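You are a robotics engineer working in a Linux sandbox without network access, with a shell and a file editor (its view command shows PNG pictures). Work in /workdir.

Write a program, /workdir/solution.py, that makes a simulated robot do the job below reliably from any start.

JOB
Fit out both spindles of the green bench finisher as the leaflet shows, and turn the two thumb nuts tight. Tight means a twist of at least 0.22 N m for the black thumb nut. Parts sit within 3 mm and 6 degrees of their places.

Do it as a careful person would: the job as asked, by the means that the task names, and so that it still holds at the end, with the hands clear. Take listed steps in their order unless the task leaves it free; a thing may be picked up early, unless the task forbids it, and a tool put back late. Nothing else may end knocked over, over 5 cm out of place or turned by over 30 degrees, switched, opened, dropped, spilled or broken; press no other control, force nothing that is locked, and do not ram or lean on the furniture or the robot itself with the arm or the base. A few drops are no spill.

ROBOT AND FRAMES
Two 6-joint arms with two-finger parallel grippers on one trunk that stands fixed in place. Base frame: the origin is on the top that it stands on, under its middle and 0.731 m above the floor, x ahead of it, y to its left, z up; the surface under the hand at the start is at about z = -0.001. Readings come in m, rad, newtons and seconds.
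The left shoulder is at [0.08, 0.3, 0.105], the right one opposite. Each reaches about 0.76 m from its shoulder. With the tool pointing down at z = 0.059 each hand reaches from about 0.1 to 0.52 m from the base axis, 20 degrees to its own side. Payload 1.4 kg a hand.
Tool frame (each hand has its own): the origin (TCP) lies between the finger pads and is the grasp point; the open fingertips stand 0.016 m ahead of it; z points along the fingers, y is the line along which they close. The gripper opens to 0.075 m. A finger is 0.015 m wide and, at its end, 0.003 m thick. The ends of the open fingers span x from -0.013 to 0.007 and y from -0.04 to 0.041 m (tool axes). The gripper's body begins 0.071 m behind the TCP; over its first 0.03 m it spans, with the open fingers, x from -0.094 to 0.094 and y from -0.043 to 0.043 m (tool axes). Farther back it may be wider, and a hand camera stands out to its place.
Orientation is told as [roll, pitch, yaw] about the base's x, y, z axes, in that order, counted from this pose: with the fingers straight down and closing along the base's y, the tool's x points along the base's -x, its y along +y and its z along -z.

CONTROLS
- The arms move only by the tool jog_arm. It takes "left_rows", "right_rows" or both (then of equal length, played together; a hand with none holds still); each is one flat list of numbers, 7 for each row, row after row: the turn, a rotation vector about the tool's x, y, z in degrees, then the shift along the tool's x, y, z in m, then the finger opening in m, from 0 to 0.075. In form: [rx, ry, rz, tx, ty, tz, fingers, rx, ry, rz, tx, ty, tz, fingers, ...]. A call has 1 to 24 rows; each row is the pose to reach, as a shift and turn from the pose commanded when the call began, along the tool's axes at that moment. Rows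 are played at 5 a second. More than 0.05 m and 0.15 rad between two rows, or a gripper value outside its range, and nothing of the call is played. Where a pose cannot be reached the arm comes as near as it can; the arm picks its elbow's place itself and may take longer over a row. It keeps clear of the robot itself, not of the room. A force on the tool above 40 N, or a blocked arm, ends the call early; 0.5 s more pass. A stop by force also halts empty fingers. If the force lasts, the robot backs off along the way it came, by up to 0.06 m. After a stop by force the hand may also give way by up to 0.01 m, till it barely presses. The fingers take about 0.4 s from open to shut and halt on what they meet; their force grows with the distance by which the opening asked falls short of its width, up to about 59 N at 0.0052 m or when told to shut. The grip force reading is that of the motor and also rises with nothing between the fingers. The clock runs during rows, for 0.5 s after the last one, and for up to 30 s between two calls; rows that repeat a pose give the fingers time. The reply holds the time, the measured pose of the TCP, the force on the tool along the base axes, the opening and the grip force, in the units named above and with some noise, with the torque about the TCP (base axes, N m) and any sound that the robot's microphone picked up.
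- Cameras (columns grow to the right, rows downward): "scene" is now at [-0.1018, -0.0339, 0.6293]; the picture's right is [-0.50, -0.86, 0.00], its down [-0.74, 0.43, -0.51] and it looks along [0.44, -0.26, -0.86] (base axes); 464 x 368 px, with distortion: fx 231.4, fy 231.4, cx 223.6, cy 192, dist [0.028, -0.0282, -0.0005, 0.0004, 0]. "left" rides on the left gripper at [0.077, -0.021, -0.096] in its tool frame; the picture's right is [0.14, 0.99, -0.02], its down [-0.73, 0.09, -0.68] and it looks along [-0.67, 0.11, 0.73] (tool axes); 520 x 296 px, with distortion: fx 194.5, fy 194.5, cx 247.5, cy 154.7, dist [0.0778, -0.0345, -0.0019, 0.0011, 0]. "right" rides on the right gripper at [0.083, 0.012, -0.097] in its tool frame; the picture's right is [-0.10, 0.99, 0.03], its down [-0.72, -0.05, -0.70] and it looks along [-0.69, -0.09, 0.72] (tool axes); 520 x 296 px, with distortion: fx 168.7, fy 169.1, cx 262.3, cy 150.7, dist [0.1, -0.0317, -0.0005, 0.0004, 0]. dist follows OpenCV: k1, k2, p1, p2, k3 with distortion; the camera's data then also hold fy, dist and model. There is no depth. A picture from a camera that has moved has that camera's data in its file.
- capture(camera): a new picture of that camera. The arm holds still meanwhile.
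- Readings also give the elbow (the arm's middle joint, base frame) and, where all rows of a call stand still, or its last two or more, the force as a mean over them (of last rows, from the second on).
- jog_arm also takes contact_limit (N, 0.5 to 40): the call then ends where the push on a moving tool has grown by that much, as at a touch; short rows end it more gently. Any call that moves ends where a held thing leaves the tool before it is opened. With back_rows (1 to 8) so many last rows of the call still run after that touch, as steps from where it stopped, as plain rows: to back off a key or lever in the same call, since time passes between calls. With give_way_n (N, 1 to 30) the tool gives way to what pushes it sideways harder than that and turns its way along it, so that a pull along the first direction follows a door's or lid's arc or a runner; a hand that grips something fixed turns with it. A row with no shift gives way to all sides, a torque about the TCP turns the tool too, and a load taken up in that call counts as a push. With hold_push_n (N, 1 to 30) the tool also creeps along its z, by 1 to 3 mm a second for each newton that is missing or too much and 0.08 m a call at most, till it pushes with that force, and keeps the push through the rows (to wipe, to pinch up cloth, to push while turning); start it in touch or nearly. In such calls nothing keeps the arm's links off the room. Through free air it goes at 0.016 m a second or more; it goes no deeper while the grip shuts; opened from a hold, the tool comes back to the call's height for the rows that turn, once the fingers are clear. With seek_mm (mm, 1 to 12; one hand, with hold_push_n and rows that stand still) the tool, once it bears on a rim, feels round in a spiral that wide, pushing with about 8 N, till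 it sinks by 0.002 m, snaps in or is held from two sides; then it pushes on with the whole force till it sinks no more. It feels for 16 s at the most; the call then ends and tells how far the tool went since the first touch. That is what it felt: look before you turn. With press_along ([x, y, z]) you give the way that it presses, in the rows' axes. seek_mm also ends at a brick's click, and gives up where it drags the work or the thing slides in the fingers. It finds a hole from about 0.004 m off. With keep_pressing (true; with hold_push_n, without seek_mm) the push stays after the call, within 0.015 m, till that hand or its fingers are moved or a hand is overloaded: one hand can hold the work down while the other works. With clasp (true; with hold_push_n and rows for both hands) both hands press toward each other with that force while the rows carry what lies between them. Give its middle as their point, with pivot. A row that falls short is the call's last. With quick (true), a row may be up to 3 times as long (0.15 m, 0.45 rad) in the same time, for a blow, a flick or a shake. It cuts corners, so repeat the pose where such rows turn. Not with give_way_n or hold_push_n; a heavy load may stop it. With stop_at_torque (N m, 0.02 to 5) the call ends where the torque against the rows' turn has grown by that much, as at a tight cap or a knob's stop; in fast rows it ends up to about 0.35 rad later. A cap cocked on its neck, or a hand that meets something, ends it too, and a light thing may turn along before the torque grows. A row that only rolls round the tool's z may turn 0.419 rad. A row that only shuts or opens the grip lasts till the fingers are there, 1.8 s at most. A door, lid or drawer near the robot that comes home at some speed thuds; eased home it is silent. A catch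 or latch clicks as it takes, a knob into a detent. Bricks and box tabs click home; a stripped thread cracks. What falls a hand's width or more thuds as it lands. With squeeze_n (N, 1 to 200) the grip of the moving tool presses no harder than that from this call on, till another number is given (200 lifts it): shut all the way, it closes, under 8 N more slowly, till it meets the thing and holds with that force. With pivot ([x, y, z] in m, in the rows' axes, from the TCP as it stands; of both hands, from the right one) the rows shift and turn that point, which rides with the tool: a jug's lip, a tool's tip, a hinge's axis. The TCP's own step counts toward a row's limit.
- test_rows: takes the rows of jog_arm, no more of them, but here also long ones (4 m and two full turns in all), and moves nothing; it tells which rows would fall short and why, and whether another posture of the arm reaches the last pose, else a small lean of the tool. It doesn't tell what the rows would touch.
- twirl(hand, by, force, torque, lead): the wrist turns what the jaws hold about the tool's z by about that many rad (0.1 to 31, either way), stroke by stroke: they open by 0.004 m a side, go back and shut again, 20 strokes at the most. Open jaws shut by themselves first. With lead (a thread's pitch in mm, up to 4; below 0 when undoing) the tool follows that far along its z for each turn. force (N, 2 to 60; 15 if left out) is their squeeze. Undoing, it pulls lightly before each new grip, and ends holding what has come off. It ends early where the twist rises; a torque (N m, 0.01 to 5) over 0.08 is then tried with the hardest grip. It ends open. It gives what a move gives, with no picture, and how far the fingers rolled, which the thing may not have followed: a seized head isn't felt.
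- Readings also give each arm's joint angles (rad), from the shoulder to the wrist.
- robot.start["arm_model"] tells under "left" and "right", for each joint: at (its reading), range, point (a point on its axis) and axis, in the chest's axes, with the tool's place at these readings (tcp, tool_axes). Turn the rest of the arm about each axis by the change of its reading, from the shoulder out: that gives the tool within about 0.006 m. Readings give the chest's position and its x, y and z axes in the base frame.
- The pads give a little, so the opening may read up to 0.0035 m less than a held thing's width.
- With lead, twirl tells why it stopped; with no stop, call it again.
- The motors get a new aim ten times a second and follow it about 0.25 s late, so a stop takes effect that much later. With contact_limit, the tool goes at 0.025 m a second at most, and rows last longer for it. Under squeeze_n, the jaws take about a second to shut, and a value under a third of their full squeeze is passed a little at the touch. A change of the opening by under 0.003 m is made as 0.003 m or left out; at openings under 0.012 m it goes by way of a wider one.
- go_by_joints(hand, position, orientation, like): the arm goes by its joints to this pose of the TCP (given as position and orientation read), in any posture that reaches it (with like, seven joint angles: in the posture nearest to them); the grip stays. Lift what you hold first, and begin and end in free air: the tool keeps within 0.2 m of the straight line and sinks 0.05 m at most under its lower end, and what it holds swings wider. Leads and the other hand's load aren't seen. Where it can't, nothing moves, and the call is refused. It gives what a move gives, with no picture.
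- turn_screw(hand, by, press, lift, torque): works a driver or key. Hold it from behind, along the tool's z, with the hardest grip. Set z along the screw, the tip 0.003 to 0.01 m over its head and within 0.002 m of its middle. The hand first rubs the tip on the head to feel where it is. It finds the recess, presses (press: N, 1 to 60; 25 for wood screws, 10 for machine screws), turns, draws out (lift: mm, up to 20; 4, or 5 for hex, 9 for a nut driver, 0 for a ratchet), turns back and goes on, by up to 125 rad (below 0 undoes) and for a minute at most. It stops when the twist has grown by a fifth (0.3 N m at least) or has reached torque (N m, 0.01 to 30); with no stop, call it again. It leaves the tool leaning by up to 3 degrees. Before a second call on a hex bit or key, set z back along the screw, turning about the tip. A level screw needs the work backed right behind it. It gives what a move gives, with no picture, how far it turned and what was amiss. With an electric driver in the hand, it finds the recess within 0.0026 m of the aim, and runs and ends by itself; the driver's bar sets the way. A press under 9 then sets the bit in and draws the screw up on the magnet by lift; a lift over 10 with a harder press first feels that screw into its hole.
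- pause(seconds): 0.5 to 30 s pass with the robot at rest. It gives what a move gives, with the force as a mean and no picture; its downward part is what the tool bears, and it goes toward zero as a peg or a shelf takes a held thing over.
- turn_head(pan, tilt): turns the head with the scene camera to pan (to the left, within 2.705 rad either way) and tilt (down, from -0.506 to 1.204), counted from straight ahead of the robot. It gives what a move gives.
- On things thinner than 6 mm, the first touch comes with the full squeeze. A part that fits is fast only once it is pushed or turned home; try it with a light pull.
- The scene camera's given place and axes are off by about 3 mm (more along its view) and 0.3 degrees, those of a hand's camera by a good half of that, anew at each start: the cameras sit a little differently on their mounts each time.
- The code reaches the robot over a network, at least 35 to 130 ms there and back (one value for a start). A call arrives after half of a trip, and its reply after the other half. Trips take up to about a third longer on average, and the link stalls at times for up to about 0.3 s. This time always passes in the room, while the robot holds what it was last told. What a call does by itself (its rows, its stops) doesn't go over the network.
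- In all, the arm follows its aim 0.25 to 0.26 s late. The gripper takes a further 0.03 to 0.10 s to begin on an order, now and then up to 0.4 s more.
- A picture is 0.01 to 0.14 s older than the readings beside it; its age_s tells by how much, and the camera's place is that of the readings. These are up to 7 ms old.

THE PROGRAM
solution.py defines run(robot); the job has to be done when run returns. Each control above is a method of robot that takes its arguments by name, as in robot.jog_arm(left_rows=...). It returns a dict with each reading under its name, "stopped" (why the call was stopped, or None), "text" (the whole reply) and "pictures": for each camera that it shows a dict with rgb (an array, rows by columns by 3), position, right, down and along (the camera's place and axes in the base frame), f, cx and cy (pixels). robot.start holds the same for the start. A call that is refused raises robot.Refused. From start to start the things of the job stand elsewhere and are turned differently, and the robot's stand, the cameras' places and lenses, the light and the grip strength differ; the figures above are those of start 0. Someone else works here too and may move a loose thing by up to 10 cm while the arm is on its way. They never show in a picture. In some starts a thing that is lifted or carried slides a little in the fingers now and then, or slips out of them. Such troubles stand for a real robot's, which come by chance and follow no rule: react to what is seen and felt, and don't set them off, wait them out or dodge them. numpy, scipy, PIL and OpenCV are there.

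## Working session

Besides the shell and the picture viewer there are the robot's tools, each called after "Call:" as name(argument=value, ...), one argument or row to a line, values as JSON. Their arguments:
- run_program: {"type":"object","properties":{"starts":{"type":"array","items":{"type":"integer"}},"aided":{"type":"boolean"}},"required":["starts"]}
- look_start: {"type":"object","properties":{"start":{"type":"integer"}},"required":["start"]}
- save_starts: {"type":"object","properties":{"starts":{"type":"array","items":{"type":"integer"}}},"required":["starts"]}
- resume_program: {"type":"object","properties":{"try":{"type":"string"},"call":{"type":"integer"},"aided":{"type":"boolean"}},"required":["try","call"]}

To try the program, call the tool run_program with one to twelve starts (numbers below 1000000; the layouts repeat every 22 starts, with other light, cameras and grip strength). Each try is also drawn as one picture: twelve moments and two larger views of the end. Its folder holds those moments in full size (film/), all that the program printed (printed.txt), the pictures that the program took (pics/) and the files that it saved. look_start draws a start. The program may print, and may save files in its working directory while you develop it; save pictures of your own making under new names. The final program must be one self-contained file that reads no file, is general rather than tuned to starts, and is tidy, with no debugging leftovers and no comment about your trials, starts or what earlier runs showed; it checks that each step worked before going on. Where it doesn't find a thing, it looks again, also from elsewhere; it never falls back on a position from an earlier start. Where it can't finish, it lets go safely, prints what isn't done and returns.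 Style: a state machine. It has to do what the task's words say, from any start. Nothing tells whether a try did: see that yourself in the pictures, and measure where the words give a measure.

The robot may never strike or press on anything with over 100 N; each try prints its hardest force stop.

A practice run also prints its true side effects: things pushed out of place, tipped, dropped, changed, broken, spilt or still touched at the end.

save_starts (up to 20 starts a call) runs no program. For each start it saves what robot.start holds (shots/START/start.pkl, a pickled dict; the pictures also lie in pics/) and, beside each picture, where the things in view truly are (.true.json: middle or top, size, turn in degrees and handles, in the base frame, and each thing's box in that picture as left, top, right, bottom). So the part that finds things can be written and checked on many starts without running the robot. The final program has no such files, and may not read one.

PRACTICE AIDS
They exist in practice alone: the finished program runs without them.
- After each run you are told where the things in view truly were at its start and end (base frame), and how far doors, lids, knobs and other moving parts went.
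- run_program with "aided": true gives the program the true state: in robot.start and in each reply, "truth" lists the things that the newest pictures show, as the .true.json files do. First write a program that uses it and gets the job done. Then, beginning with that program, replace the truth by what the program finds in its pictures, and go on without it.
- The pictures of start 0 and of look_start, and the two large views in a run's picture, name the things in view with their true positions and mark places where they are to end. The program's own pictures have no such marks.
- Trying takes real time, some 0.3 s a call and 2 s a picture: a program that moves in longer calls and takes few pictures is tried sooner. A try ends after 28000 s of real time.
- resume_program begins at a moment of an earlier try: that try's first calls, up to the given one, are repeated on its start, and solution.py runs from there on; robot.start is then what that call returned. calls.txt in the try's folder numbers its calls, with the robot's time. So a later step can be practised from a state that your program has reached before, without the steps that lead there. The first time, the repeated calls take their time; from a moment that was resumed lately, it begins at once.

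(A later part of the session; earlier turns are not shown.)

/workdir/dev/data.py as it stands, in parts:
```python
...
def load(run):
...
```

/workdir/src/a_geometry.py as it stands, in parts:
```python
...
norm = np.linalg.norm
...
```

```bash
cd /workdir; cat src/b_parts.py src/c_bench.py
```

```text
def trace(view, points, normals, tangents, reach):
    """Where the sharpest edge lies along each normal, and how clearly it runs along the tangent (0 to 1)."""
    steps = np.linspace(-reach, reach, 17)
    colours = view.sample(points[:, None] + normals[:, None] * steps[:, None])
    slope = norm(ndimage.gaussian_filter1d(colours, 1.2, axis=1, order=1, mode="nearest"), axis=2)
    rows, peak = np.arange(len(points)), slope[:, 1:-1].argmax(axis=1) + 1
    before, at, after = (slope[rows, peak + k] for k in (-1, 0, 1))
    offset = steps[peak] + reach / 8 * np.clip(0.5 * (after - before) / np.maximum(2 * at - before - after, 1e-6), -1, 1)
    edge, step = points + normals * offset[:, None], 0.7 * view.grain(points[0])
    near = view.sample(edge + step * np.array([normals, -normals, tangents, -tangents]))
    across, along = np.sum((near[::2] - near[1::2]) ** 2, axis=2)
    noise = 0.08 * (near.mean(axis=(0, 2)) + 20)
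    return offset, view.shows(edge) * np.maximum(across - along, 0) / (across + along + noise ** 2)


def fit_outline(view, points, normals, rounds=(2.5, 1.5)):
    """The level shift that lays an outline on the picture's edges, and how well each point then fits."""
    shift, grain = np.zeros(3), view.grain(points[0])
    terms = np.column_stack([normals[:, :2], np.ones(len(points))])
    for reach in rounds:
        offset, distinct = trace(view, points + shift, normals, np.cross(UP, normals), reach * max(grain, 0.0012))
        step = np.zeros(3)
        for width in (2.0, 1.0, 0.6, 0.4, 0.4):
            weight = distinct / (1 + ((terms @ step - offset) / (width * grain)) ** 2)
            step = np.linalg.solve(terms.T * weight @ terms + np.diag([0.1, 0.1, 2.0]), terms.T * weight @ offset)
        shift[:2] += step[:2]
    step[2] = np.clip(step[2], -0.4 * grain, 0.4 * grain)
    return shift, distinct * np.exp(-((terms @ step - offset) / (0.4 * grain + 0.0005)) ** 2)


def fit_rings(view, centre, radii, rounds=(2.5, 1.5)):
    """The middle of concentric level circles near `centre`, and how well each circle shows."""
    normals = np.tile(spokes(40), (len(radii), 1))
    points = centre + normals * np.repeat(radii, 40)[:, None]
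    shift, fit = fit_outline(view, points, normals, rounds)
    shown = view.shows(points + shift).reshape(-1, 40).sum(axis=1)
    return centre + shift, fit.reshape(-1, 40).sum(axis=1) / np.maximum(shown, 20)


def tone(colours):
    """Colours as brightness, red against green, and yellow against blue, on a log scale."""
    return np.log(colours + 12.0) @ np.array([[1 / 3, 1, 0.5], [1 / 3, -1, 0.5], [1 / 3, 0, -1]], np.float32)


# ---------------------------------------------------------------- the parts

# Sizes in m, before the common scale of the set. `face` is the radius of the top face that shows round the
# hole, `grip` the radius and `wall` the height of what the fingers can hold, `tread` the width of the outer rim.
# The tones are counted from the tone of the table round the part: of the top face and of the side (or the
# bristles), each as (lowest, highest), and of the rim where it faces up. A `squeeze` in N may narrow it by `give`.
Kind = namedtuple("Kind", "name radius height hole face grip wall tread top side rim squeeze give", defaults=[35, 0.0055])
WOOD = ((-0.05, 0.2, 0.35), (0.45, 0.42, 0.68))
RUBBER = ((-0.65, 0.02, 0.02), (-0.1, 0.12, 0.18))
FLANGE = Kind("flange", 0.019, 0.010, 0.0062, 0.019, 0.019, 0.010, 0.010,
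              ((-0.12, 0.0, 0.02), (0.55, 0.12, 0.2)), ((-0.5, -0.02, 0.0), (0.3, 0.1, 0.15)), (0.05, 0.06, 0.1))
SPACER = Kind("spacer", 0.0125, 0.015, 0.0062, 0.0125, 0.0125, 0.015, 0.015,
              ((-0.4, -0.45, -0.8), (0.3, -0.08, -0.27)), ((-1.4, -0.6, -0.9), (0.1, -0.05, -0.15)), (-0.25, -0.35, -0.6))
RED_DRUM = Kind("red drum", 0.026, 0.032, 0.0062, 0.025, 0.026, 0.032, 0.032,
                RUBBER, ((-1.4, 0.25, 0.1), (-0.1, 0.9, 0.6)), (-0.25, 0.85, 0.4), 18, 0.012)
YELLOW_DRUM = Kind("yellow drum", 0.021, 0.028, 0.0062, 0.0195, 0.021, 0.028, 0.028,
                   RUBBER, ((-0.9, 0.1, 0.4), (0.3, 0.35, 1.4)), (-0.2, 0.25, 1.25), 18, 0.012)
BRASS_DISC = Kind("brass disc", 0.0215, 0.016, 0.0062, 0.0215, 0.0215, 0.016, 0.016,
                  ((-0.7, 0.05, 0.6), (0.5, 0.4, 1.7)), ((-1.2, 0.12, 0.6), (0.3, 0.38, 1.7)), (-0.7, 0.3, 1.05))
BLACK_BRUSH = Kind("black brush", 0.040, 0.036, 0.0062, 0.018, 0.018, 0.013, 0.014,
                   WOOD, ((-1.6, 0.0, -0.02), (-0.5, 0.13, 0.12)), (-1.1, 0.06, 0.05))
BROWN_BRUSH = Kind("brown brush", 0.040, 0.036, 0.0062, 0.018, 0.018, 0.013, 0.014,
                   WOOD, ((-1.2, 0.25, 0.3), (-0.3, 0.47, 0.55)), (-0.75, 0.33, 0.33))
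MOP = Kind("mop", 0.027, 0.020, 0.0062, 0.027, 0.027, 0.020, 0.020,
           ((0.4, 0.02, 0.0), (1.1, 0.11, 0.16)), ((-0.3, 0.0, 0.0), (1.0, 0.11, 0.2)), (0.6, 0.07, 0.12), 12, 0.012)
NUT = Kind("thumb nut", 0.017, 0.018, 0.005, 0.017, 0.017, 0.018, 0.012,
           ((-1.0, 0.0, -0.03), (-0.2, 0.11, 0.1)), ((-1.7, -0.06, -0.06), (-0.45, 0.07, 0.08)), (-0.78, 0.06, 0.06))
KINDS = (FLANGE, SPACER, RED_DRUM, YELLOW_DRUM, BRASS_DISC, BLACK_BRUSH, BROWN_BRUSH, MOP, NUT)
GREY = (FLANGE, BLACK_BRUSH, NUT)

# The leaflet's steps: a part and its spindle (0 is the left one, for sanding; 1 the right one, for polishing).
SIDES = ("left", "right")
STEPS = ((FLANGE, 0), (FLANGE, 1), (BLACK_BRUSH, 1), (RED_DRUM, 0), (MOP, 1), (SPACER, 0), (SPACER, 1),
         (YELLOW_DRUM, 0), (BROWN_BRUSH, 1), (SPACER, 0), (BRASS_DISC, 0), (FLANGE, 0), (FLANGE, 1),
         (NUT, 0), (NUT, 1))

CELL = 0.002
PLAN = lattice(np.arange(-0.02, 0.72, CELL), np.arange(-0.84, 0.44, CELL), [0.0])


def area_round(place, radius):
    return norm((PLAN - place)[..., :2], axis=2) < radius


def tone_at(view, points):
    """The middle tone at those points that a view shows, counted from the table's."""
    shown = view.shows(points)
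    return np.median(tone(view.sample(points[shown])), axis=0) - view.table_tone if shown.sum() > 2 else np.full(3, np.nan)


def tone_misfit(seen, bounds):
    return np.nansum(((seen - np.clip(seen, *bounds)) / [0.25, 0.1, 0.15]) ** 2)


def face_tone(view, top, kind, scale):
    return tone_at(view, top + spokes(32) * (kind.hole + kind.face) / 2 * scale)


def tone_match(view, top, kind, scale):
    """How well the colours round `top` suit a kind of part, from 0 to 1."""
    ways = spokes(32)
    around = tone_at(view, top + (ways * (kind.radius + 0.012) - UP * kind.height / 2) * scale)
    light = np.clip(np.nan_to_num(around), -0.6, 0.3) * [1, 0, 0]
    misfit = tone_misfit(face_tone(view, top, kind, scale) - light, kind.top)
    if kind.grip < kind.radius:
        misfit += tone_misfit(tone_at(view, top + (ways * 0.77 * kind.radius - UP * kind.wall) * scale) - light, kind.side)
    else:
        rim = top + ways[np.argsort(ways @ (top - view.position))[:10]] * (kind.radius - 0.0008) * scale
        sight = view.position - rim[0]
        wall_pixels = kind.height * (sight @ unit(rim[0] - top)) / sight[2] / view.grain(top)
        wall = [tone_at(view, rim - UP * share * kind.height * scale) - light for share in (0.0, 0.4)]
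        misfit += np.clip(wall_pixels / 4, 0.05, 1) * min(12, *(tone_misfit(seen, kind.side) for seen in wall))
    return np.exp(-0.5 * misfit)


def ring_finder(view, grid, usable):
    """A function that scores, for a radius, how well a ring of edges runs round each point of a level grid."""
    cell = norm(grid[1, 0] - grid[0, 0])
    flat = cv2.GaussianBlur(np.log(view.sample(grid) + 15), (0, 0), 0.8)
    across, along = cv2.Sobel(flat, -1, 1, 0) / 8, cv2.Sobel(flat, -1, 0, 1) / 8
    a, b, c = (across * across).mean(axis=2), (along * along).mean(axis=2), (across * along).mean(axis=2)
    straight, slanted = (usable * field / (a + b + 0.02 ** 2) for field in (a - b, 2 * c))

    def ring(radius):
        radius = radius / cell
        y, x = np.mgrid[-int(radius + 3):int(radius + 4), -int(radius + 3):int(radius + 4)]
        weight = np.exp(-0.5 * ((np.hypot(x, y) - radius) / 0.7) ** 2)
        kernel = weight / weight.sum() * np.exp(2j * np.arctan2(y, x))
        return cv2.filter2D(straight, -1, kernel.real.copy()) + cv2.filter2D(slanted, -1, kernel.imag.copy())

    return ring


def ring_candidates(view, grid, usable, scale):
    """Places on a level grid that have two concentric rings of edges round them."""
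    ring = ring_finder(view, grid, usable)
    hole = np.maximum(ring(0.0048 * scale), ring(0.0063 * scale))
    rim = np.max([ring(radius * scale) for radius in np.arange(0.0125, 0.03, 0.0015)], axis=0)
    score = np.maximum(hole, 0) * rim * usable
    return grid[(score == ndimage.maximum_filter(score, 13)) & (score > 0.12)]


def find_close(view, top, kind, scale, reach, rises):
    """Finds a part's top face near `top` in a close view, at one of some levels; returns its middle and a score."""
    steps = np.arange(-1, 1, 0.0006 / (kind.face * scale + reach + 0.003)) * (kind.face * scale + reach + 0.003)
    grid = top + lattice(steps, steps, [0.0])
    ring, near = ring_finder(view, grid, view.shows(grid)), norm(grid - top, axis=2) < reach
    best = (top, -1.0)
    for rise in rises:
        zoom = scale * (view.position[2] - top[2]) / (view.position[2] - top[2] - rise)
        score = near * (0.35 * ring(kind.hole * zoom) + 0.65 * ring(kind.face * zoom)) - 5 * abs(rise)
        if score.max() > best[1]:
            peak = tuple(slice(max(k - 1, 0), k + 2) for k in np.unravel_index(score.argmax(), score.shape))
            weight = np.maximum(score[peak] - 0.7 * score.max(), 1e-9)
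            best = view.slide(np.tensordot(weight, grid[peak]) / weight.sum(), top[2] + rise), score.max()
    return best


def judge(view, point, table, scale):
    """For each kind of part that may lie on the line of sight through `point`: its score and its top's middle."""
    verdicts = {}
    for kind in KINDS:
        top = view.slide(point, table + kind.height * scale)
        if tone_match(view, top, kind, scale) > 0.05:
            top, (hole, face) = fit_rings(view, top, np.array([kind.hole, kind.face]) * scale)
            verdicts[kind] = (hole ** 0.35 * face ** 0.65 * tone_match(view, top, kind, scale), top)
    return verdicts


def tread_outline(view, centres, yaws, kind, scale, share=1.0):
    """Points round the treads of parts on their rims, whose axes point toward `yaws`: six for each side."""
    square = spokes(24) @ rot(2, 5 * np.pi / 24)
    across, along, _ = share * square.T / np.abs(square).max(axis=1)
    local = np.column_stack([across * kind.radius, np.sqrt(1 - across ** 2) * kind.radius, along * kind.tread / 2])
    axes = rot(2, yaws)[..., 0]
    aside = unit(np.cross(axes, view.position - centres))
    return centres[..., None, :] + scale * local @ np.stack([aside, np.cross(aside, axes), axes], axis=-2)


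def find_on_rim(view, area, kind, table, scale):
    """Where in an area of the PLAN a part of this kind most likely stands on its rim: a score, its middle and its yaw.

    The tread's outline is fitted to the clearest blobs of its tone. Grey treads are told from shadows by their hue.
    """
    grid = PLAN + UP * (table + kind.radius * scale)
    contrast = np.multiply(kind.rim, [0.01 if kind in GREY else 1, 1, 1])
    bounds = kind.rim + np.outer([-1, 1], [0.3, 0.03, 0.06] + np.abs(kind.rim) * [0.1, 0.4, 0.4])
    like = cv2.GaussianBlur(tone(view.rgb) @ unit(contrast), (0, 0), 0.6)
    slope = np.dstack(np.gradient(like)[::-1])
    slope *= view.free[..., None] / np.hypot(norm(slope, axis=2, keepdims=True), 0.06 * norm(contrast) + 0.015)
    plan = view.read(like, grid + UP * 0.7 * kind.radius, interpolation=cv2.INTER_LINEAR, borderMode=cv2.BORDER_REPLICATE)
    blob = -ndimage.gaussian_laplace(plan, 0.4 * np.sqrt(kind.radius * kind.tread) / CELL)
    peaks = (blob == ndimage.maximum_filter(blob, 7)) & area & view.shows(grid) & (unit(view.position - grid)[..., 2] > 0.6)
    trials = lattice(*[np.arange(-0.009, 0.0091, 0.0012)] * 2, np.arange(0, np.pi, 0.13)).reshape(-1, 3)
    found = [(0.0, grid[0, 0], 0.0)]
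    for peak in grid[peaks][np.argsort(-blob[peaks])[:12]]:
        outlines = tread_outline(view, peak + trials * [1, 1, 0], trials[:, 2], kind, scale)
        pixels = view.project(outlines)
        tangents = unit(np.roll(pixels, 1, axis=1) - np.roll(pixels, -1, axis=1))
        rise = (view.read(slope, outlines, interpolation=cv2.INTER_LINEAR) @ [1, 1j]) * (tangents @ [1, -1j])
        sides = np.maximum(rise.imag - 0.5 * np.abs(rise.real), -0.2).reshape(-1, 4, 6).mean(axis=2)
        fit = 0.7 * sides.mean(axis=1) + 0.3 * sides.min(axis=1)
        centre, yaw = peak + trials[fit.argmax()] * [1, 1, 0], trials[fit.argmax(), 2]
        seen = tone_at(view, tread_outline(view, centre, yaw, kind, scale, 0.5))
        found.append((fit.max() * np.exp(-0.5 * tone_misfit(seen, bounds)), centre, yaw))
    return max(found, key=lambda one: one[0])


# ---------------------------------------------------------------- the bench

# The finisher in its own frame, before the common scale.
BODY = np.array([0.110, 0.256, 0.050])
SCREWS = lattice([-0.043, 0.043], [-0.1175, 0.1175], [0.051]).reshape(-1, 3)
SPINDLES = np.array([[0.0, 0.072, 0.0], [0.0, -0.072, 0.0]])
COLLAR, TIP, SHAFT_RADIUS = 0.058, 0.200, 0.0053
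LEAFLET_LEAN, LEAFLET_LENGTH = 0.48, 0.30
CLUTTER_HEIGHT = 0.045

# A mark's point `local` lies in the plane through the camera that has this `normal`, in the camera's axes.
Sighting = namedtuple("Sighting", "view local normal spread")


class Mark:
    """Something on the table whose place is fitted to its sightings."""

    def __init__(self, place, yaw=0.0):
        self.pose = np.array([place[0], place[1], yaw])
        self.sightings = []

    def sight(self, view, local, point, across=None, pixels=0.3):
        """Notes that the mark's point `local` shows at `point`; with `across`, in that direction only."""
        ray = unit((point - view.position) @ view.axes)
        first = unit(np.cross(ray, [0, 1, 0])) if across is None else across @ view.axes
        spread = np.hypot(pixels / view.focal[0], 0.0004 / norm(point - view.position))
        for normal in [first, np.cross(ray, first)] if across is None else [first]:
            self.sightings.append(Sighting(view, local, normal, spread))


class Part(Mark):
    """A part that lies on its face."""

    headings, bank = np.arange(0, 2 * np.pi, 0.07), 0.0

    def __init__(self, place):
        super().__init__(place)
        self.ballots, self.votes = [], dict.fromkeys(KINDS, 0.0)
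        self.misses = 0
        self.present = True

    def vote(self, ballots):
        """Counts ballots (kind, place, weight). Those from different sides agree only on a kind of the right height."""
        self.ballots += ballots
        for kind in KINDS:
            own = np.array([[*place[:2], weight] for voted, place, weight in self.ballots if voted == kind]).reshape(-1, 3)
            agreement = 1 / (1 + (norm(own[:, None, :2] - own[:, :2], axis=2) / 0.005) ** 2)
< truncated lines 260-332 >
    def bounds(self):
        """The wall behind the leaflet, and the back of the next work place on the left."""
        axes = rot(2, self.finisher.pose[2])
        return [Box(self.leaflet.middle + axes @ middle, axes, np.ones(3)) for middle in ([1.12, 0, 0], [0.88, 1.48, 0])]

    # -------- fitting

    def adjust(self, rounds=4):
        """Fits the errors of the rigs, the table's height, the scale and all places to the sightings."""
        marks = [mark for mark in [self.finisher] + self.parts if mark.sightings]
        sightings = [sighting for mark in marks for sighting in mark.sightings]
        if not sightings:
            return
        names = list(self.rigs)
        views = sorted(dict.fromkeys(s.view for s in sightings), key=lambda view: names.index(view.camera))
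        states = {name: np.array([view.state for view in views if view.camera == name]) for name in names}
        rigs = {name: rig for name, rig in self.rigs.items() if len(states[name])}
        of_view = np.array([views.index(s.view) for s in sightings])
        of_mark = np.repeat(np.arange(len(marks)), [len(mark.sightings) for mark in marks])
        local = np.array([UP * marks[m].kind.height if s.local is None else s.local for m, s in zip(of_mark, sightings)])
        normal = np.array([s.normal / s.spread for s in sightings])
        spread = np.concatenate([[0.004, 0.04]] + [rig.SPREAD.ravel() for rig in rigs.values()])
        ends = np.cumsum([2] + [rig.SPREAD.size for rig in rigs.values()])

        def misfit(values, poses):
            cameras = [rig.camera(states[name], values[:, a:b].reshape((-1, 1) + rig.SPREAD.shape))
                       for (name, rig), a, b in zip(rigs.items(), ends, ends[1:])]
            position, axes = (np.concatenate(column, axis=1)[:, of_view] for column in zip(*cameras))
            points = poses[..., of_mark, :] * [1, 1, 0] + UP * (values[:, None, :1] - 0.005)
            points = points + (1 + values[:, None, 1:2]) * apply(rot(2, poses[..., of_mark, 2]), local)
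            return np.sum(unit(points - position) * apply(axes, normal), axis=-1)

        values = np.concatenate([[self.table + 0.005, self.scale - 1]] + [rig.errors.ravel() for rig in rigs.values()])
        poses, count = np.array([mark.pose for mark in marks]), len(values)
        for tolerance in np.geomspace(rounds ** 2 / 3, 2.0, rounds):
            tried = misfit(values + 1e-6 * np.eye(count + 1, count, -1), poses)
            slopes = np.zeros((len(sightings), count + poses.size))
            slopes[:, :count] = (tried[1:] - tried[0]).T / 1e-6
            for k, moved in enumerate(misfit(values[None], poses + 1e-6 * np.eye(3)[:, None])):
                slopes[np.arange(len(sightings)), count + 3 * of_mark + k] = (moved - tried[0]) / 1e-6
            weighted = slopes.T / (1 + (tried[0] / tolerance) ** 2)
            stiffness = np.concatenate([spread ** -2, np.full(poses.size, 0.05 ** -2)])
            pull = stiffness * np.concatenate([values, np.zeros(poses.size)])
            step = np.linalg.solve(weighted @ slopes + np.diag(stiffness), weighted @ tried[0] + pull)
            values, poses = values - step[:count], poses - step[count:].reshape(-1, 3)
        self.table, self.scale = values[0] - 0.005, values[1] + 1
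        for rig, a, b in zip(rigs.values(), ends, ends[1:]):
            rig.errors = values[a:b].reshape(rig.SPREAD.shape)
        for mark, pose in zip(marks, poses):
            mark.pose = pose
        for view in self.views:
            self.place(view)

    def place(self, view):
        rig = self.rigs[view.camera]
        view.position, view.axes = rig.camera(view.state, rig.errors)

    # -------- reading pictures

    def mask(self, view):
        """Marks what hides the table in a view, and notes the table's tone there."""
        for box in [self.body()] + ([self.leaflet] if self.leaflet else []):
            view.cover(box.cloud())
        for side in (0, 1):
            for post in self.stack(side) + [Post(self.spindle(side), SHAFT_RADIUS)]:
                view.cover(np.linspace(self.spindle(side, COLLAR), post.top, 8)[:, None] + spokes(16) * post.radius)
        self.note_table_tone(view)

    def note_table_tone(self, view):
        points = PLAN[::5, ::5].reshape(-1, 3) + UP * self.table
        points = points[(points[:, 0] > 0.1) & (points[:, 1] > -0.6) & (points[:, 1] < 0.2)]
        points = points[view.shows(points) & (unit(view.position - points)[:, 2] > 0.35)]
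        view.table_tone = np.median(tone(view.sample(points) if len(points) > 20 else view.rgb.reshape(-1, 3)), axis=0)

    def detect(self, view):
        """The verdicts on everything in a view that looks like a part lying on the table."""
        grid = lattice(np.arange(-0.02, 0.72, 0.0015), np.arange(-0.78, 0.34, 0.0015), [self.table + 0.018])
        usable = view.shows(grid) & (unit(view.position - grid)[..., 2] > 0.45)
        if usable.sum() < 500:
            return []
        window = ndimage.find_objects(usable.astype(int))[0]
        found = [judge(view, point, self.table, self.scale)
                 for point in ring_candidates(view, grid[window], usable[window], self.scale)]
        kept = []
        for verdicts in sorted(filter(None, found), key=lambda v: -max(score for score, _ in v.values())):
            kind = max(verdicts, key=lambda k: verdicts[k][0])
            score, top = verdicts[kind]
            if score > 0.33 and all(norm((top - other)[:2]) > 0.8 * (kind.radius + k.radius) for k, other, _ in kept):
                kept.append((kind, top, verdicts))
        return kept

    def absorb(self, view, doubt=0.012):
        """Takes in a view whose camera may be off by `doubt` on the table: updates the parts and all errors."""
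        clear = view.free.copy()
        if view not in self.views:
            self.views.append(view)
        if doubt > 0.02:
            self.mask(view)
            for part, top, _ in self.match(view, doubt):
                if part:
                    part.sight(view, None, top)
            self.adjust(8)
            self.forget(view)
            view.free = clear.copy()
        self.sight_finisher(view)
        self.mask(view)
        seen = []
        for part, top, verdicts in self.match(view, min(doubt, 0.012)):
            if part is None:
                part = Part(top)
                self.parts.append(part)
            sharpness = min(2.0, 0.004 / view.grain(top))
            part.vote([(kind, place, max(score - 0.25, 0) * sharpness) for kind, (score, place) in verdicts.items()])
            score, top = verdicts.get(part.kind, (0.3, top))
            part.sight(view, None, top, pixels=0.18 / max(score, 0.1))
            part.misses = 0
            seen.append(part)
        for part in self.loose(belief=0):
            if part not in seen and self.in_plain_view(view, part):
                part.misses += 1
                part.present = part.belief > 0.05
        view.free = clear
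        self.adjust()
        self.merge_doubles()
        return seen

    def merge_doubles(self):
        parts = self.loose(belief=0)
        for k, part in enumerate(parts):
            for surer in parts[:k]:
                if part.present and surer.present and norm(part.pose[:2] - surer.pose[:2]) < 0.018:
                    surer.vote(part.ballots)
                    surer.sightings += part.sightings
                    surer.misses = min(surer.misses, part.misses)
                    part.present, part.sightings = False, []

    def forget(self, view):
        for mark in [self.finisher] + self.parts:
            mark.sightings = [sighting for sighting in mark.sightings if sighting.view is not view]

    def in_plain_view(self, view, part):
        top = self.top(part)
        return (view.camera != "scene" and unit(view.position - top)[2] > 0.65
                and view.shows(top + spokes(12) * part.kind.face * [[[0.3]], [[1.2]]]).all())

    def match(self, view, doubt):
        """Pairs what a view shows with the known parts, allowing for one common shift."""
        found, known = self.detect(view), self.loose(belief=0)
        if not found or not known:
            return [(None, top, verdicts) for _, top, verdicts in found]
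        tops = [self.top(part) for part in known]
        shifts = np.array([[view.slide(top, other[2]) - other for other in tops] for _, top, _ in found])
        alike = np.array([[part.kind in verdicts or part.belief < 1 for part in known] for _, _, verdicts in found])
        near = np.vstack([shifts[alike & (norm(shifts, axis=2) < doubt)], np.zeros(3)])
        support = np.exp(-(norm(near[:, None] - near, axis=2) / (0.25 * doubt)) ** 2).sum(axis=1)
        gaps = np.where(alike, norm(shifts - near[support.argmax()], axis=2), 1.0)
        return [(known[row.argmin()] if row.min() < 0.006 + 0.2 * doubt else None, top, verdicts)
                for row, (_, top, verdicts) in zip(gaps, found)]

    def sight_finisher(self, view):
        """Notes where a view shows the finisher's four screws."""
        steps = np.arange(-14, 15) * 0.0008
        for local in SCREWS:
            grid = self.locate(self.finisher, local + lattice(steps, steps, [0.0]))
            if view.shows(grid).all() and unit(view.position - grid[14, 14])[2] > 0.5:
                pale = np.log(view.sample(grid) @ [0.5, 0, 0.5] + 12)
                soft = ndimage.gaussian_filter(pale, 2.0)
                around = [ndimage.shift(soft, 8 * way[:2], order=1, mode="nearest") for way in spokes(8)]
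                spot = (soft - np.max(around, axis=0))[7:-7, 7:-7]
                if spot.max() > 0.08:
                    i, j = np.unravel_index(spot.argmax(), spot.shape)
                    window = np.s_[i + 2:i + 13, j + 2:j + 13]
                    weight = np.maximum(soft[window] - soft[i + 7, j + 7] + 0.6 * spot.max(), 0)
                    self.finisher.sight(view, local, np.tensordot(weight, grid[window]) / weight.sum())

    def find_finisher(self):
        """Fits the finisher's outline to the green in the views; tells whether it is there."""
        area = PLAN[90:310, 60:470]
        for view in self.views:
            self.note_table_tone(view)
        levels = [self.mosaic(area + UP * (self.table + z)) @ [0, -0.75, 0.5] for z in (0.008, BODY[2])]
        green = np.clip(ndimage.grey_closing(np.minimum(*levels), 7) / 0.04 - 2.2, -1, 1).astype(np.float32)
        offsets = lattice(*[np.arange(-80, 81) * CELL] * 2, [0.0])
        best = (0.0,)
        for yaw, scale in lattice(np.arange(-0.3, 0.301, 0.015), np.arange(0.92, 1.09, 0.02)).reshape(-1, 2):
            outline = np.clip(0.5 - Box(0, rot(2, yaw), BODY * scale / 2).distance(offsets) / CELL, 0, 1)
            fit = cv2.filter2D(green, -1, outline)
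            if fit.max() > max(best[0], 0.3 * outline.sum()):
                best = fit.max(), Mark(area.reshape(-1, 3)[fit.argmax()], yaw), scale
        if best[0]:
            _, self.finisher, self.scale = best
        return best[0] > 0

    def mosaic(self, grid):
        """The tones on a level grid, counted from the table's, as most views agree on them."""
        layers = [np.where((view.shows(grid) & (unit(view.position - grid)[..., 2] > 0.5))[..., None],
                           tone(view.sample(grid)) - view.table_tone, np.inf) for view in self.views]
        layers = np.sort(layers, axis=0)
        middle = np.take_along_axis(layers, np.maximum(np.isfinite(layers).sum(axis=0)[None] - 1, 0) // 2, axis=0)[0]
        return np.where(np.isfinite(middle), middle, 0.0)

    def find_edge(self, heading, reaches, span, contrast):
        """The straight edge on the table, seen from the finisher toward `heading`, with the greatest contrast."""
        best = (-np.inf,)
        for yaw in self.finisher.pose[2] + heading + np.arange(-0.12, 0.121, 0.015):
            grid = self.locate(self.finisher, 0 * UP) + lattice(reaches, span, [0.0]) @ rot(2, yaw).T
            tones = self.mosaic(grid)
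            step = contrast((tones[3:] + tones[2:-1] - tones[1:-2] - tones[:-3]) / 2).mean(axis=1)
            if step.max() > best[0]:
                best = step.max(), grid[step.argmax() + 1:step.argmax() + 3].mean(axis=(0, 1)), rot(2, yaw)
        return best[1:]

    def find_surroundings(self):
        """Finds the leaflet behind the finisher, the rack beyond the table's right edge and the clutter."""
        foot, axes = self.find_edge(0, np.arange(0.085, 0.19, CELL), np.arange(-0.14, 0.141, 0.01),
                                    lambda step: np.clip(step[..., 0], -0.5, 0.5))
        span = np.arange(-0.32, 0.321, 0.004)
        strips = self.mosaic(foot + lattice([-0.008, -0.005, 0.004, 0.006], span, [0.0]) @ axes.T)[..., 0]
        paper = np.cumsum(np.clip(strips[2:].mean(axis=0) - strips[:2].mean(axis=0), 0, 0.4) - 0.2)
        ends = span[[paper[:len(span) // 2].argmin(), len(span) // 2 + paper[len(span) // 2:].argmax()]]
        half = np.array([0.004, np.ptp(ends) / 2 + 0.002, LEAFLET_LENGTH / 2])
        axes = axes @ rot(1, LEAFLET_LEAN)
        self.leaflet = Box(foot + axes @ [half[0], ends.mean() + 0.002, half[2]], axes, half)

        edge, axes = self.find_edge(-np.pi / 2, np.arange(0.30, 0.42, CELL), np.arange(-0.3, 0.2, 0.015),
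                                    lambda step: np.clip(step[..., 1] + step[..., 2], -0.4, 0.4))
        self.rack = Box(edge + axes[:, 0] * 0.515, axes, np.array([0.5, 2.0, 2.0]))

        grid = PLAN[::2, ::2] + UP * (self.table + 0.012)
        tones = self.mosaic(grid)
        odd = (tones[..., 1] + tones[..., 2] > 0.25) | (tones[..., 0] < -0.8)
        odd &= (grid - self.locate(self.finisher, 0 * UP)) @ self.body().axes[:, 1] > 0.2
        odd &= (grid - self.leaflet.middle) @ self.leaflet.axes[:, 1] > half[1] + 0.02 - (grid[..., 0] < foot[0] - 0.03)
        for part in self.loose():
            odd &= Post(self.top(part) + UP, part.kind.radius * self.scale).distance(grid) > 0.006
        odd = ndimage.binary_opening(ndimage.binary_closing(odd), iterations=3)
        self.clutter = Clutter(ndimage.distance_transform_edt(~odd) * 2 * CELL - CELL, self.table + CLUTTER_HEIGHT)

    def review(self):
        """Reads all pictures again, now that the cameras' errors and the scale are known."""
        self.parts = [part for part in self.parts if part.present]
        for part in self.parts:
            earlier, part.ballots = part.ballots, []
            part.vote([(kind, place, 0.1 * weight) for kind, place, weight in earlier])
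        for view in self.views:
            self.forget(view)
            self.absorb(view)


class Clutter(namedtuple("Clutter", "aside top")):
    """Other things on the table, as a map of the level distance from them."""

    def distance(self, points):
        cell = np.rint((points[..., :2] - PLAN[0, 0, :2]) / (2 * CELL)).astype(int)
        cell = np.clip(cell, 0, np.array(self.aside.shape) - 1)
        return np.maximum(self.aside[cell[..., 0], cell[..., 1]], points[..., 2] - self.top)
```

```bash
cd /workdir; sed -n 46,122p src/c_bench.py; cat > dev/t60.py <<'E'
import pickle,numpy as np,sys
np.set_printoptions(precision=1,suppress=True,linewidth=200)
L=pickle.load(open(f'/workdir/runs/{sys.argv[1]}/log.pkl','rb'))
a,b,name=int(sys.argv[2]),int(sys.argv[3]),sys.argv[4]
for i in range(a,b):
    n,k,r,t=L[i]
    p=np.array(r.get('right_position',[0,0,0]))
    T=[(x['name'][-12:],(np.array(x['centre'])*1e3).round().astype(int).tolist(),x['tilt']) for x in r.get('truth',[]) if name in x['name'] and np.linalg.norm(np.array(x['centre'])[:2]-p[:2])<.06]
    print(i,n,t,r.get('_fn',[''])[-4:-1],p*1e3,round(r.get('right_width',0)*1e3,1),T)
E
python dev/t60.py 036_start3011 412 436 spacer
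```

```text
            own = np.array([[*place[:2], weight] for voted, place, weight in self.ballots if voted == kind]).reshape(-1, 3)
            agreement = 1 / (1 + (norm(own[:, None, :2] - own[:, :2], axis=2) / 0.005) ** 2)
            self.votes[kind] = np.max(agreement @ own[:, 2], initial=0.0)

    @property
    def kind(self):
        return max(KINDS, key=self.votes.get)

    @property
    def belief(self):
        return self.votes[self.kind] * 0.5 ** self.misses


class Fallen(Mark):
    """A part on its rim, with its axis toward its yaw, or tipped from there by `bank` on the open lower finger.

    Its `kind` has the sizes that it shows to fingers which take it by its faces; `flat` is its true kind.
    """

    def __init__(self, flat, place, yaw=0.0, score=1.0, bank=0.0):
        super().__init__(place, yaw)
        self.flat, self.score, self.bank, self.present = flat, score, bank, True
        depth = flat.radius - flat.grip / 2
        height = depth + (2 * flat.radius - depth) * np.cos(bank) + (flat.height / 2 + 0.006) * np.sin(bank)
        self.kind = flat._replace(radius=np.hypot(flat.radius, flat.height / 2), height=height,
                                  grip=flat.height / 2, wall=2 * depth, give=flat.give + flat.height - flat.tread)

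    @property
    def headings(self):
        return Part.headings if self.bank else self.pose[2] + np.array([-np.pi, np.pi]) / 2


class Bench:
    """All that is known of the table and the things on it, and of the errors of the arms and cameras."""

    def __init__(self, rigs):
        self.rigs = rigs
        self.table, self.scale = -0.005, 1.0
        self.views, self.parts, self.fallen = [], [], []
        self.finisher = self.leaflet = self.rack = self.clutter = None
        self.stacks = ([], [])

    # -------- where things are

    def locate(self, mark, local):
        return np.array([*mark.pose[:2], self.table]) + self.scale * local @ rot(2, mark.pose[2]).T

    def top(self, part):
        return self.locate(part, UP * part.kind.height)

    def spindle(self, side, height=TIP):
        return self.locate(self.finisher, SPINDLES[side] + UP * height)

    def seat(self, side):
        """Where the next part comes to rest on a spindle."""
        return self.spindle(side, COLLAR + sum(kind.height for kind in self.stacks[side]))

    def loose(self, kind=None, belief=0.6):
        """The parts that lie on the table, the surest first."""
        found = [p for p in self.parts if p.present and p.belief >= belief and kind in (None, p.kind)]
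        return sorted(found, key=lambda part: -part.belief)

    def body(self):
        return Box(self.locate(self.finisher, UP * BODY / 2), rot(2, self.finisher.pose[2]), BODY * self.scale / 2)

    def shape(self, kind, top):
        return [Post(top, kind.grip * self.scale)] + (
            [Post(top - UP * kind.wall * self.scale, kind.radius * self.scale)] if kind.grip < kind.radius else [])

    def stack(self, side, kinds=None):
        """The parts on a spindle, as obstacles."""
        kinds = kinds or self.stacks[side]
        tops = COLLAR + np.cumsum([kind.height for kind in kinds])
        return [post for kind, top in zip(kinds, tops) for post in self.shape(kind, self.spindle(side, top))]

    def bounds(self):
        """The wall behind the leaflet, and the back of the next work place on the left."""
412 test_rows carry ['command', 'play', 'play'] [0. 0. 0.] 0.0 []
413 jog_arm carry ['follow', 'command', 'play'] [ 380.7 -299.7  223.2] 23.6 [('blue spacer', [380, -303, 219], 1)]
414 jog_arm carry ['follow', 'command', 'play'] [ 390.5 -315.   221.5] 23.6 [('blue spacer', [390, -318, 218], 1)]
415 capture thread ['drive', 'thread', 'inspect_load'] [0. 0. 0.] 0.0 []
416 jog_arm thread ['nudge', 'command', 'play'] [ 392.1 -317.2  218.1] 23.6 [('blue spacer', [391, -321, 214], 1)]
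417 jog_arm thread ['nudge', 'command', 'play'] [ 392.5 -316.3  218.5] 23.6 [('blue spacer', [392, -320, 215], 0)]
418 jog_arm thread ['nudge', 'command', 'play'] [ 392.5 -316.2  218.6] 23.6 [('blue spacer', [392, -320, 215], 0)]
419 jog_arm thread ['nudge', 'command', 'play'] [ 392.5 -316.2  218.7] 23.6 [('blue spacer', [392, -320, 215], 0)]
420 jog_arm thread ['nudge', 'command', 'play'] [ 391.5 -316.2  221.3] 23.6 [('blue spacer', [391, -320, 218], 0)]
421 jog_arm thread ['nudge', 'command', 'play'] [ 391.1 -315.7  223.1] 23.6 [('blue spacer', [390, -320, 220], 1)]
422 jog_arm thread ['nudge', 'command', 'play'] [ 390.1 -315.3  223.1] 23.6 [('blue spacer', [390, -319, 220], 1)]
423 jog_arm thread ['nudge', 'command', 'play'] [ 390.1 -315.3  223.1] 23.6 [('blue spacer', [390, -319, 220], 1)]
424 jog_arm thread ['nudge', 'command', 'play'] [ 388.9 -314.7  222.8] 23.6 [('blue spacer', [388, -319, 219], 0)]
425 jog_arm thread ['nudge', 'command', 'play'] [ 389.  -315.1  222.7] 23.6 [('blue spacer', [388, -319, 219], 0)]
426 jog_arm thread ['follow', 'command', 'play'] [ 395.6 -317.7  209. ] 23.6 [('blue spacer', [394, -321, 205], 2)]
427 jog_arm thread ['follow', 'command', 'play'] [ 392.7 -315.4  194.2] 23.6 [('blue spacer', [392, -320, 191], 0)]
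428 jog_arm slide_down ['follow', 'command', 'play'] [ 392.4 -316.5  161.9] 23.6 [('blue spacer', [392, -320, 159], 0)]
429 jog_arm slide_down ['follow', 'command', 'play'] [ 393.6 -316.   134.2] 23.6 [('blue spacer', [393, -320, 131], 0)]
430 jog_arm slide_down ['let_go', 'grip', 'play'] [ 395.1 -316.2  134.2] 39.6 [('blue spacer', [392, -320, 131], 0)]
431 jog_arm slide_down ['follow', 'command', 'play'] [ 393.1 -316.   226.8] 39.8 [('blue spacer', [390, -320, 144], 0)]
432 jog_arm verify ['follow', 'command', 'play'] [ 391.2 -314.   227.9] 39.8 [('blue spacer', [390, -320, 151], 0)]
433 capture verify ['run', 'drive', 'verify'] [0. 0. 0.] 0.0 []
434 jog_arm pick ['follow', 'command', 'play'] [ 250.3 -403.7   89. ] 74.6 []
435 capture pick ['drive', 'pick', 'spot'] [0. 0. 0.] 0.0 []
```

```bash
cd /workdir; grep -h 'TROUBLE' runs/0[12]*/out.txt runs/03*/out.txt 2>/dev/null | sed 's/TROUBLE [0-9]* //; s/^.*Trouble in/Trouble in/' | cut -c1-110 | sort | uniq -c | sort -rn | head -40; grep -h Trouble runs/029*/printed.txt | sort | uniq -c
```

```text
     20 Trouble in pick: the right arm was short of its aim
     20 Trouble in pick: the right arm was dropping
     10 Trouble in pick: the spacer is not where it was
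      9 Trouble in pick: the red drum is not where it was
      7 Trouble in pick: the right arm was stopped in row 6 (right hand): the held thing left the tool; the commanded 
      7 Trouble in pick: the flange is not in the fingers
      6 Trouble in thread: the brown brush does not go onto its spindle
      4 Trouble in thread: the right arm was dropping
      4 Trouble in thread: the brass disc does not go onto its spindle
      4 Trouble in run_nut_down: the right arm was stopped in row 13 (right hand): the held thing left the tool; the c
      3 Trouble in run_nut_down: the right arm was stopped in row 15 (right hand): the held thing left the tool; the c
      3 Trouble in pick: the spacer is not in the fingers
      3 Trouble in carry: the right arm was dropping
      2 Trouble in run_nut_down: the right arm was stopped in row 19 (right hand): the held thing left the tool; the c
      2 Trouble in pick: the brown brush is not in the fingers
      2 Trouble in pick: the brown brush does not lie where it seemed to
      2 Trouble in choose: the spacer is out of reach
      2 Trouble in choose: the flange is out of reach
      1 Trouble in thread: the thumb nut does not go onto its spindle
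      1 Trouble in thread: the right arm was stopped in row 7 (right hand): the held thing left the tool; the commande
      1 Trouble in slide_down: the mop jams on its spindle
      1 Trouble in set_down: the right arm was stopped in row 9 (right hand): the held thing left the tool; the comman
      1 Trouble in set_down: the right arm was stopped in row 7 (right hand): the held thing left the tool; the comman
      1 Trouble in set_down: the right arm was stopped in row 6 (right hand): the held thing left the tool; the comman
      1 Trouble in set_down: the right arm was stopped in row 24 (right hand): the held thing left the tool; the comma
      1 Trouble in run_nut_down: the thumb nut is not between the fingers
      1 Trouble in run_nut_down: the right arm was stopped in row 17 (right hand): the held thing left the tool; the c
      1 Trouble in run_nut_down: the right arm was stopped in row 16 (right hand): the held thing left the tool; the c
      1 Trouble in run_nut_down: the right arm was stopped in row 14 (right hand): the held thing left the tool; the c
      1 Trouble in run_nut_down: the right arm was stopped in row 12 (right hand): the held thing left the tool; the c
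      1 Trouble in run_nut_down: the right arm was stopped in row 11 (right hand): the held thing left the tool; the c
      1 Trouble in run_nut_down: the right arm was stopped in row 10 (right hand): the held thing left the tool; the c
      1 Trouble in recover: the right arm was short of its aim
      1 Trouble in recover: row 9 steps farther than a row can; nothing moved
      1 Trouble in pick: the yellow drum is not in the fingers
      1 Trouble in pick: the thumb nut is not in the fingers
      1 Trouble in pick: the right arm was stopped in row 7 (right hand): the held thing left the tool; the commanded 
      1 Trouble in pick: the right arm was stopped in row 4 (right hand): the force on the tool passed its limit at 42
      1 Trouble in pick: the flange is not where it was
      1 Trouble in pick: the brass disc is not where it was
      1 Trouble in carry: the right arm was stopped in row 7 (right hand): the held thing left the tool; the commanded pose is now the measured one
      2 Trouble in pick: the black brush is not where it was
      1 Trouble in pick: the flange is not in the fingers
      1 Trouble in pick: the mop is not in the fingers
      1 Trouble in pick: the red drum is not in the fingers
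      2 Trouble in pick: the right arm was short of its aim
      4 Trouble in pick: the right arm was stopped in row 6 (right hand): the held thing left the tool; the commanded pose is now the measured one
      2 Trouble in pick: the spacer is not in the fingers
      1 Trouble in pick: the thumb nut is not where it was
      1 Trouble in pick: the yellow drum is not where it was
      1 Trouble in recover: row 8 steps farther than a row can; nothing moved
      1 Trouble in run_nut_down: the thumb nut is not between the fingers
      1 Trouble in search: no free way for the arm
```

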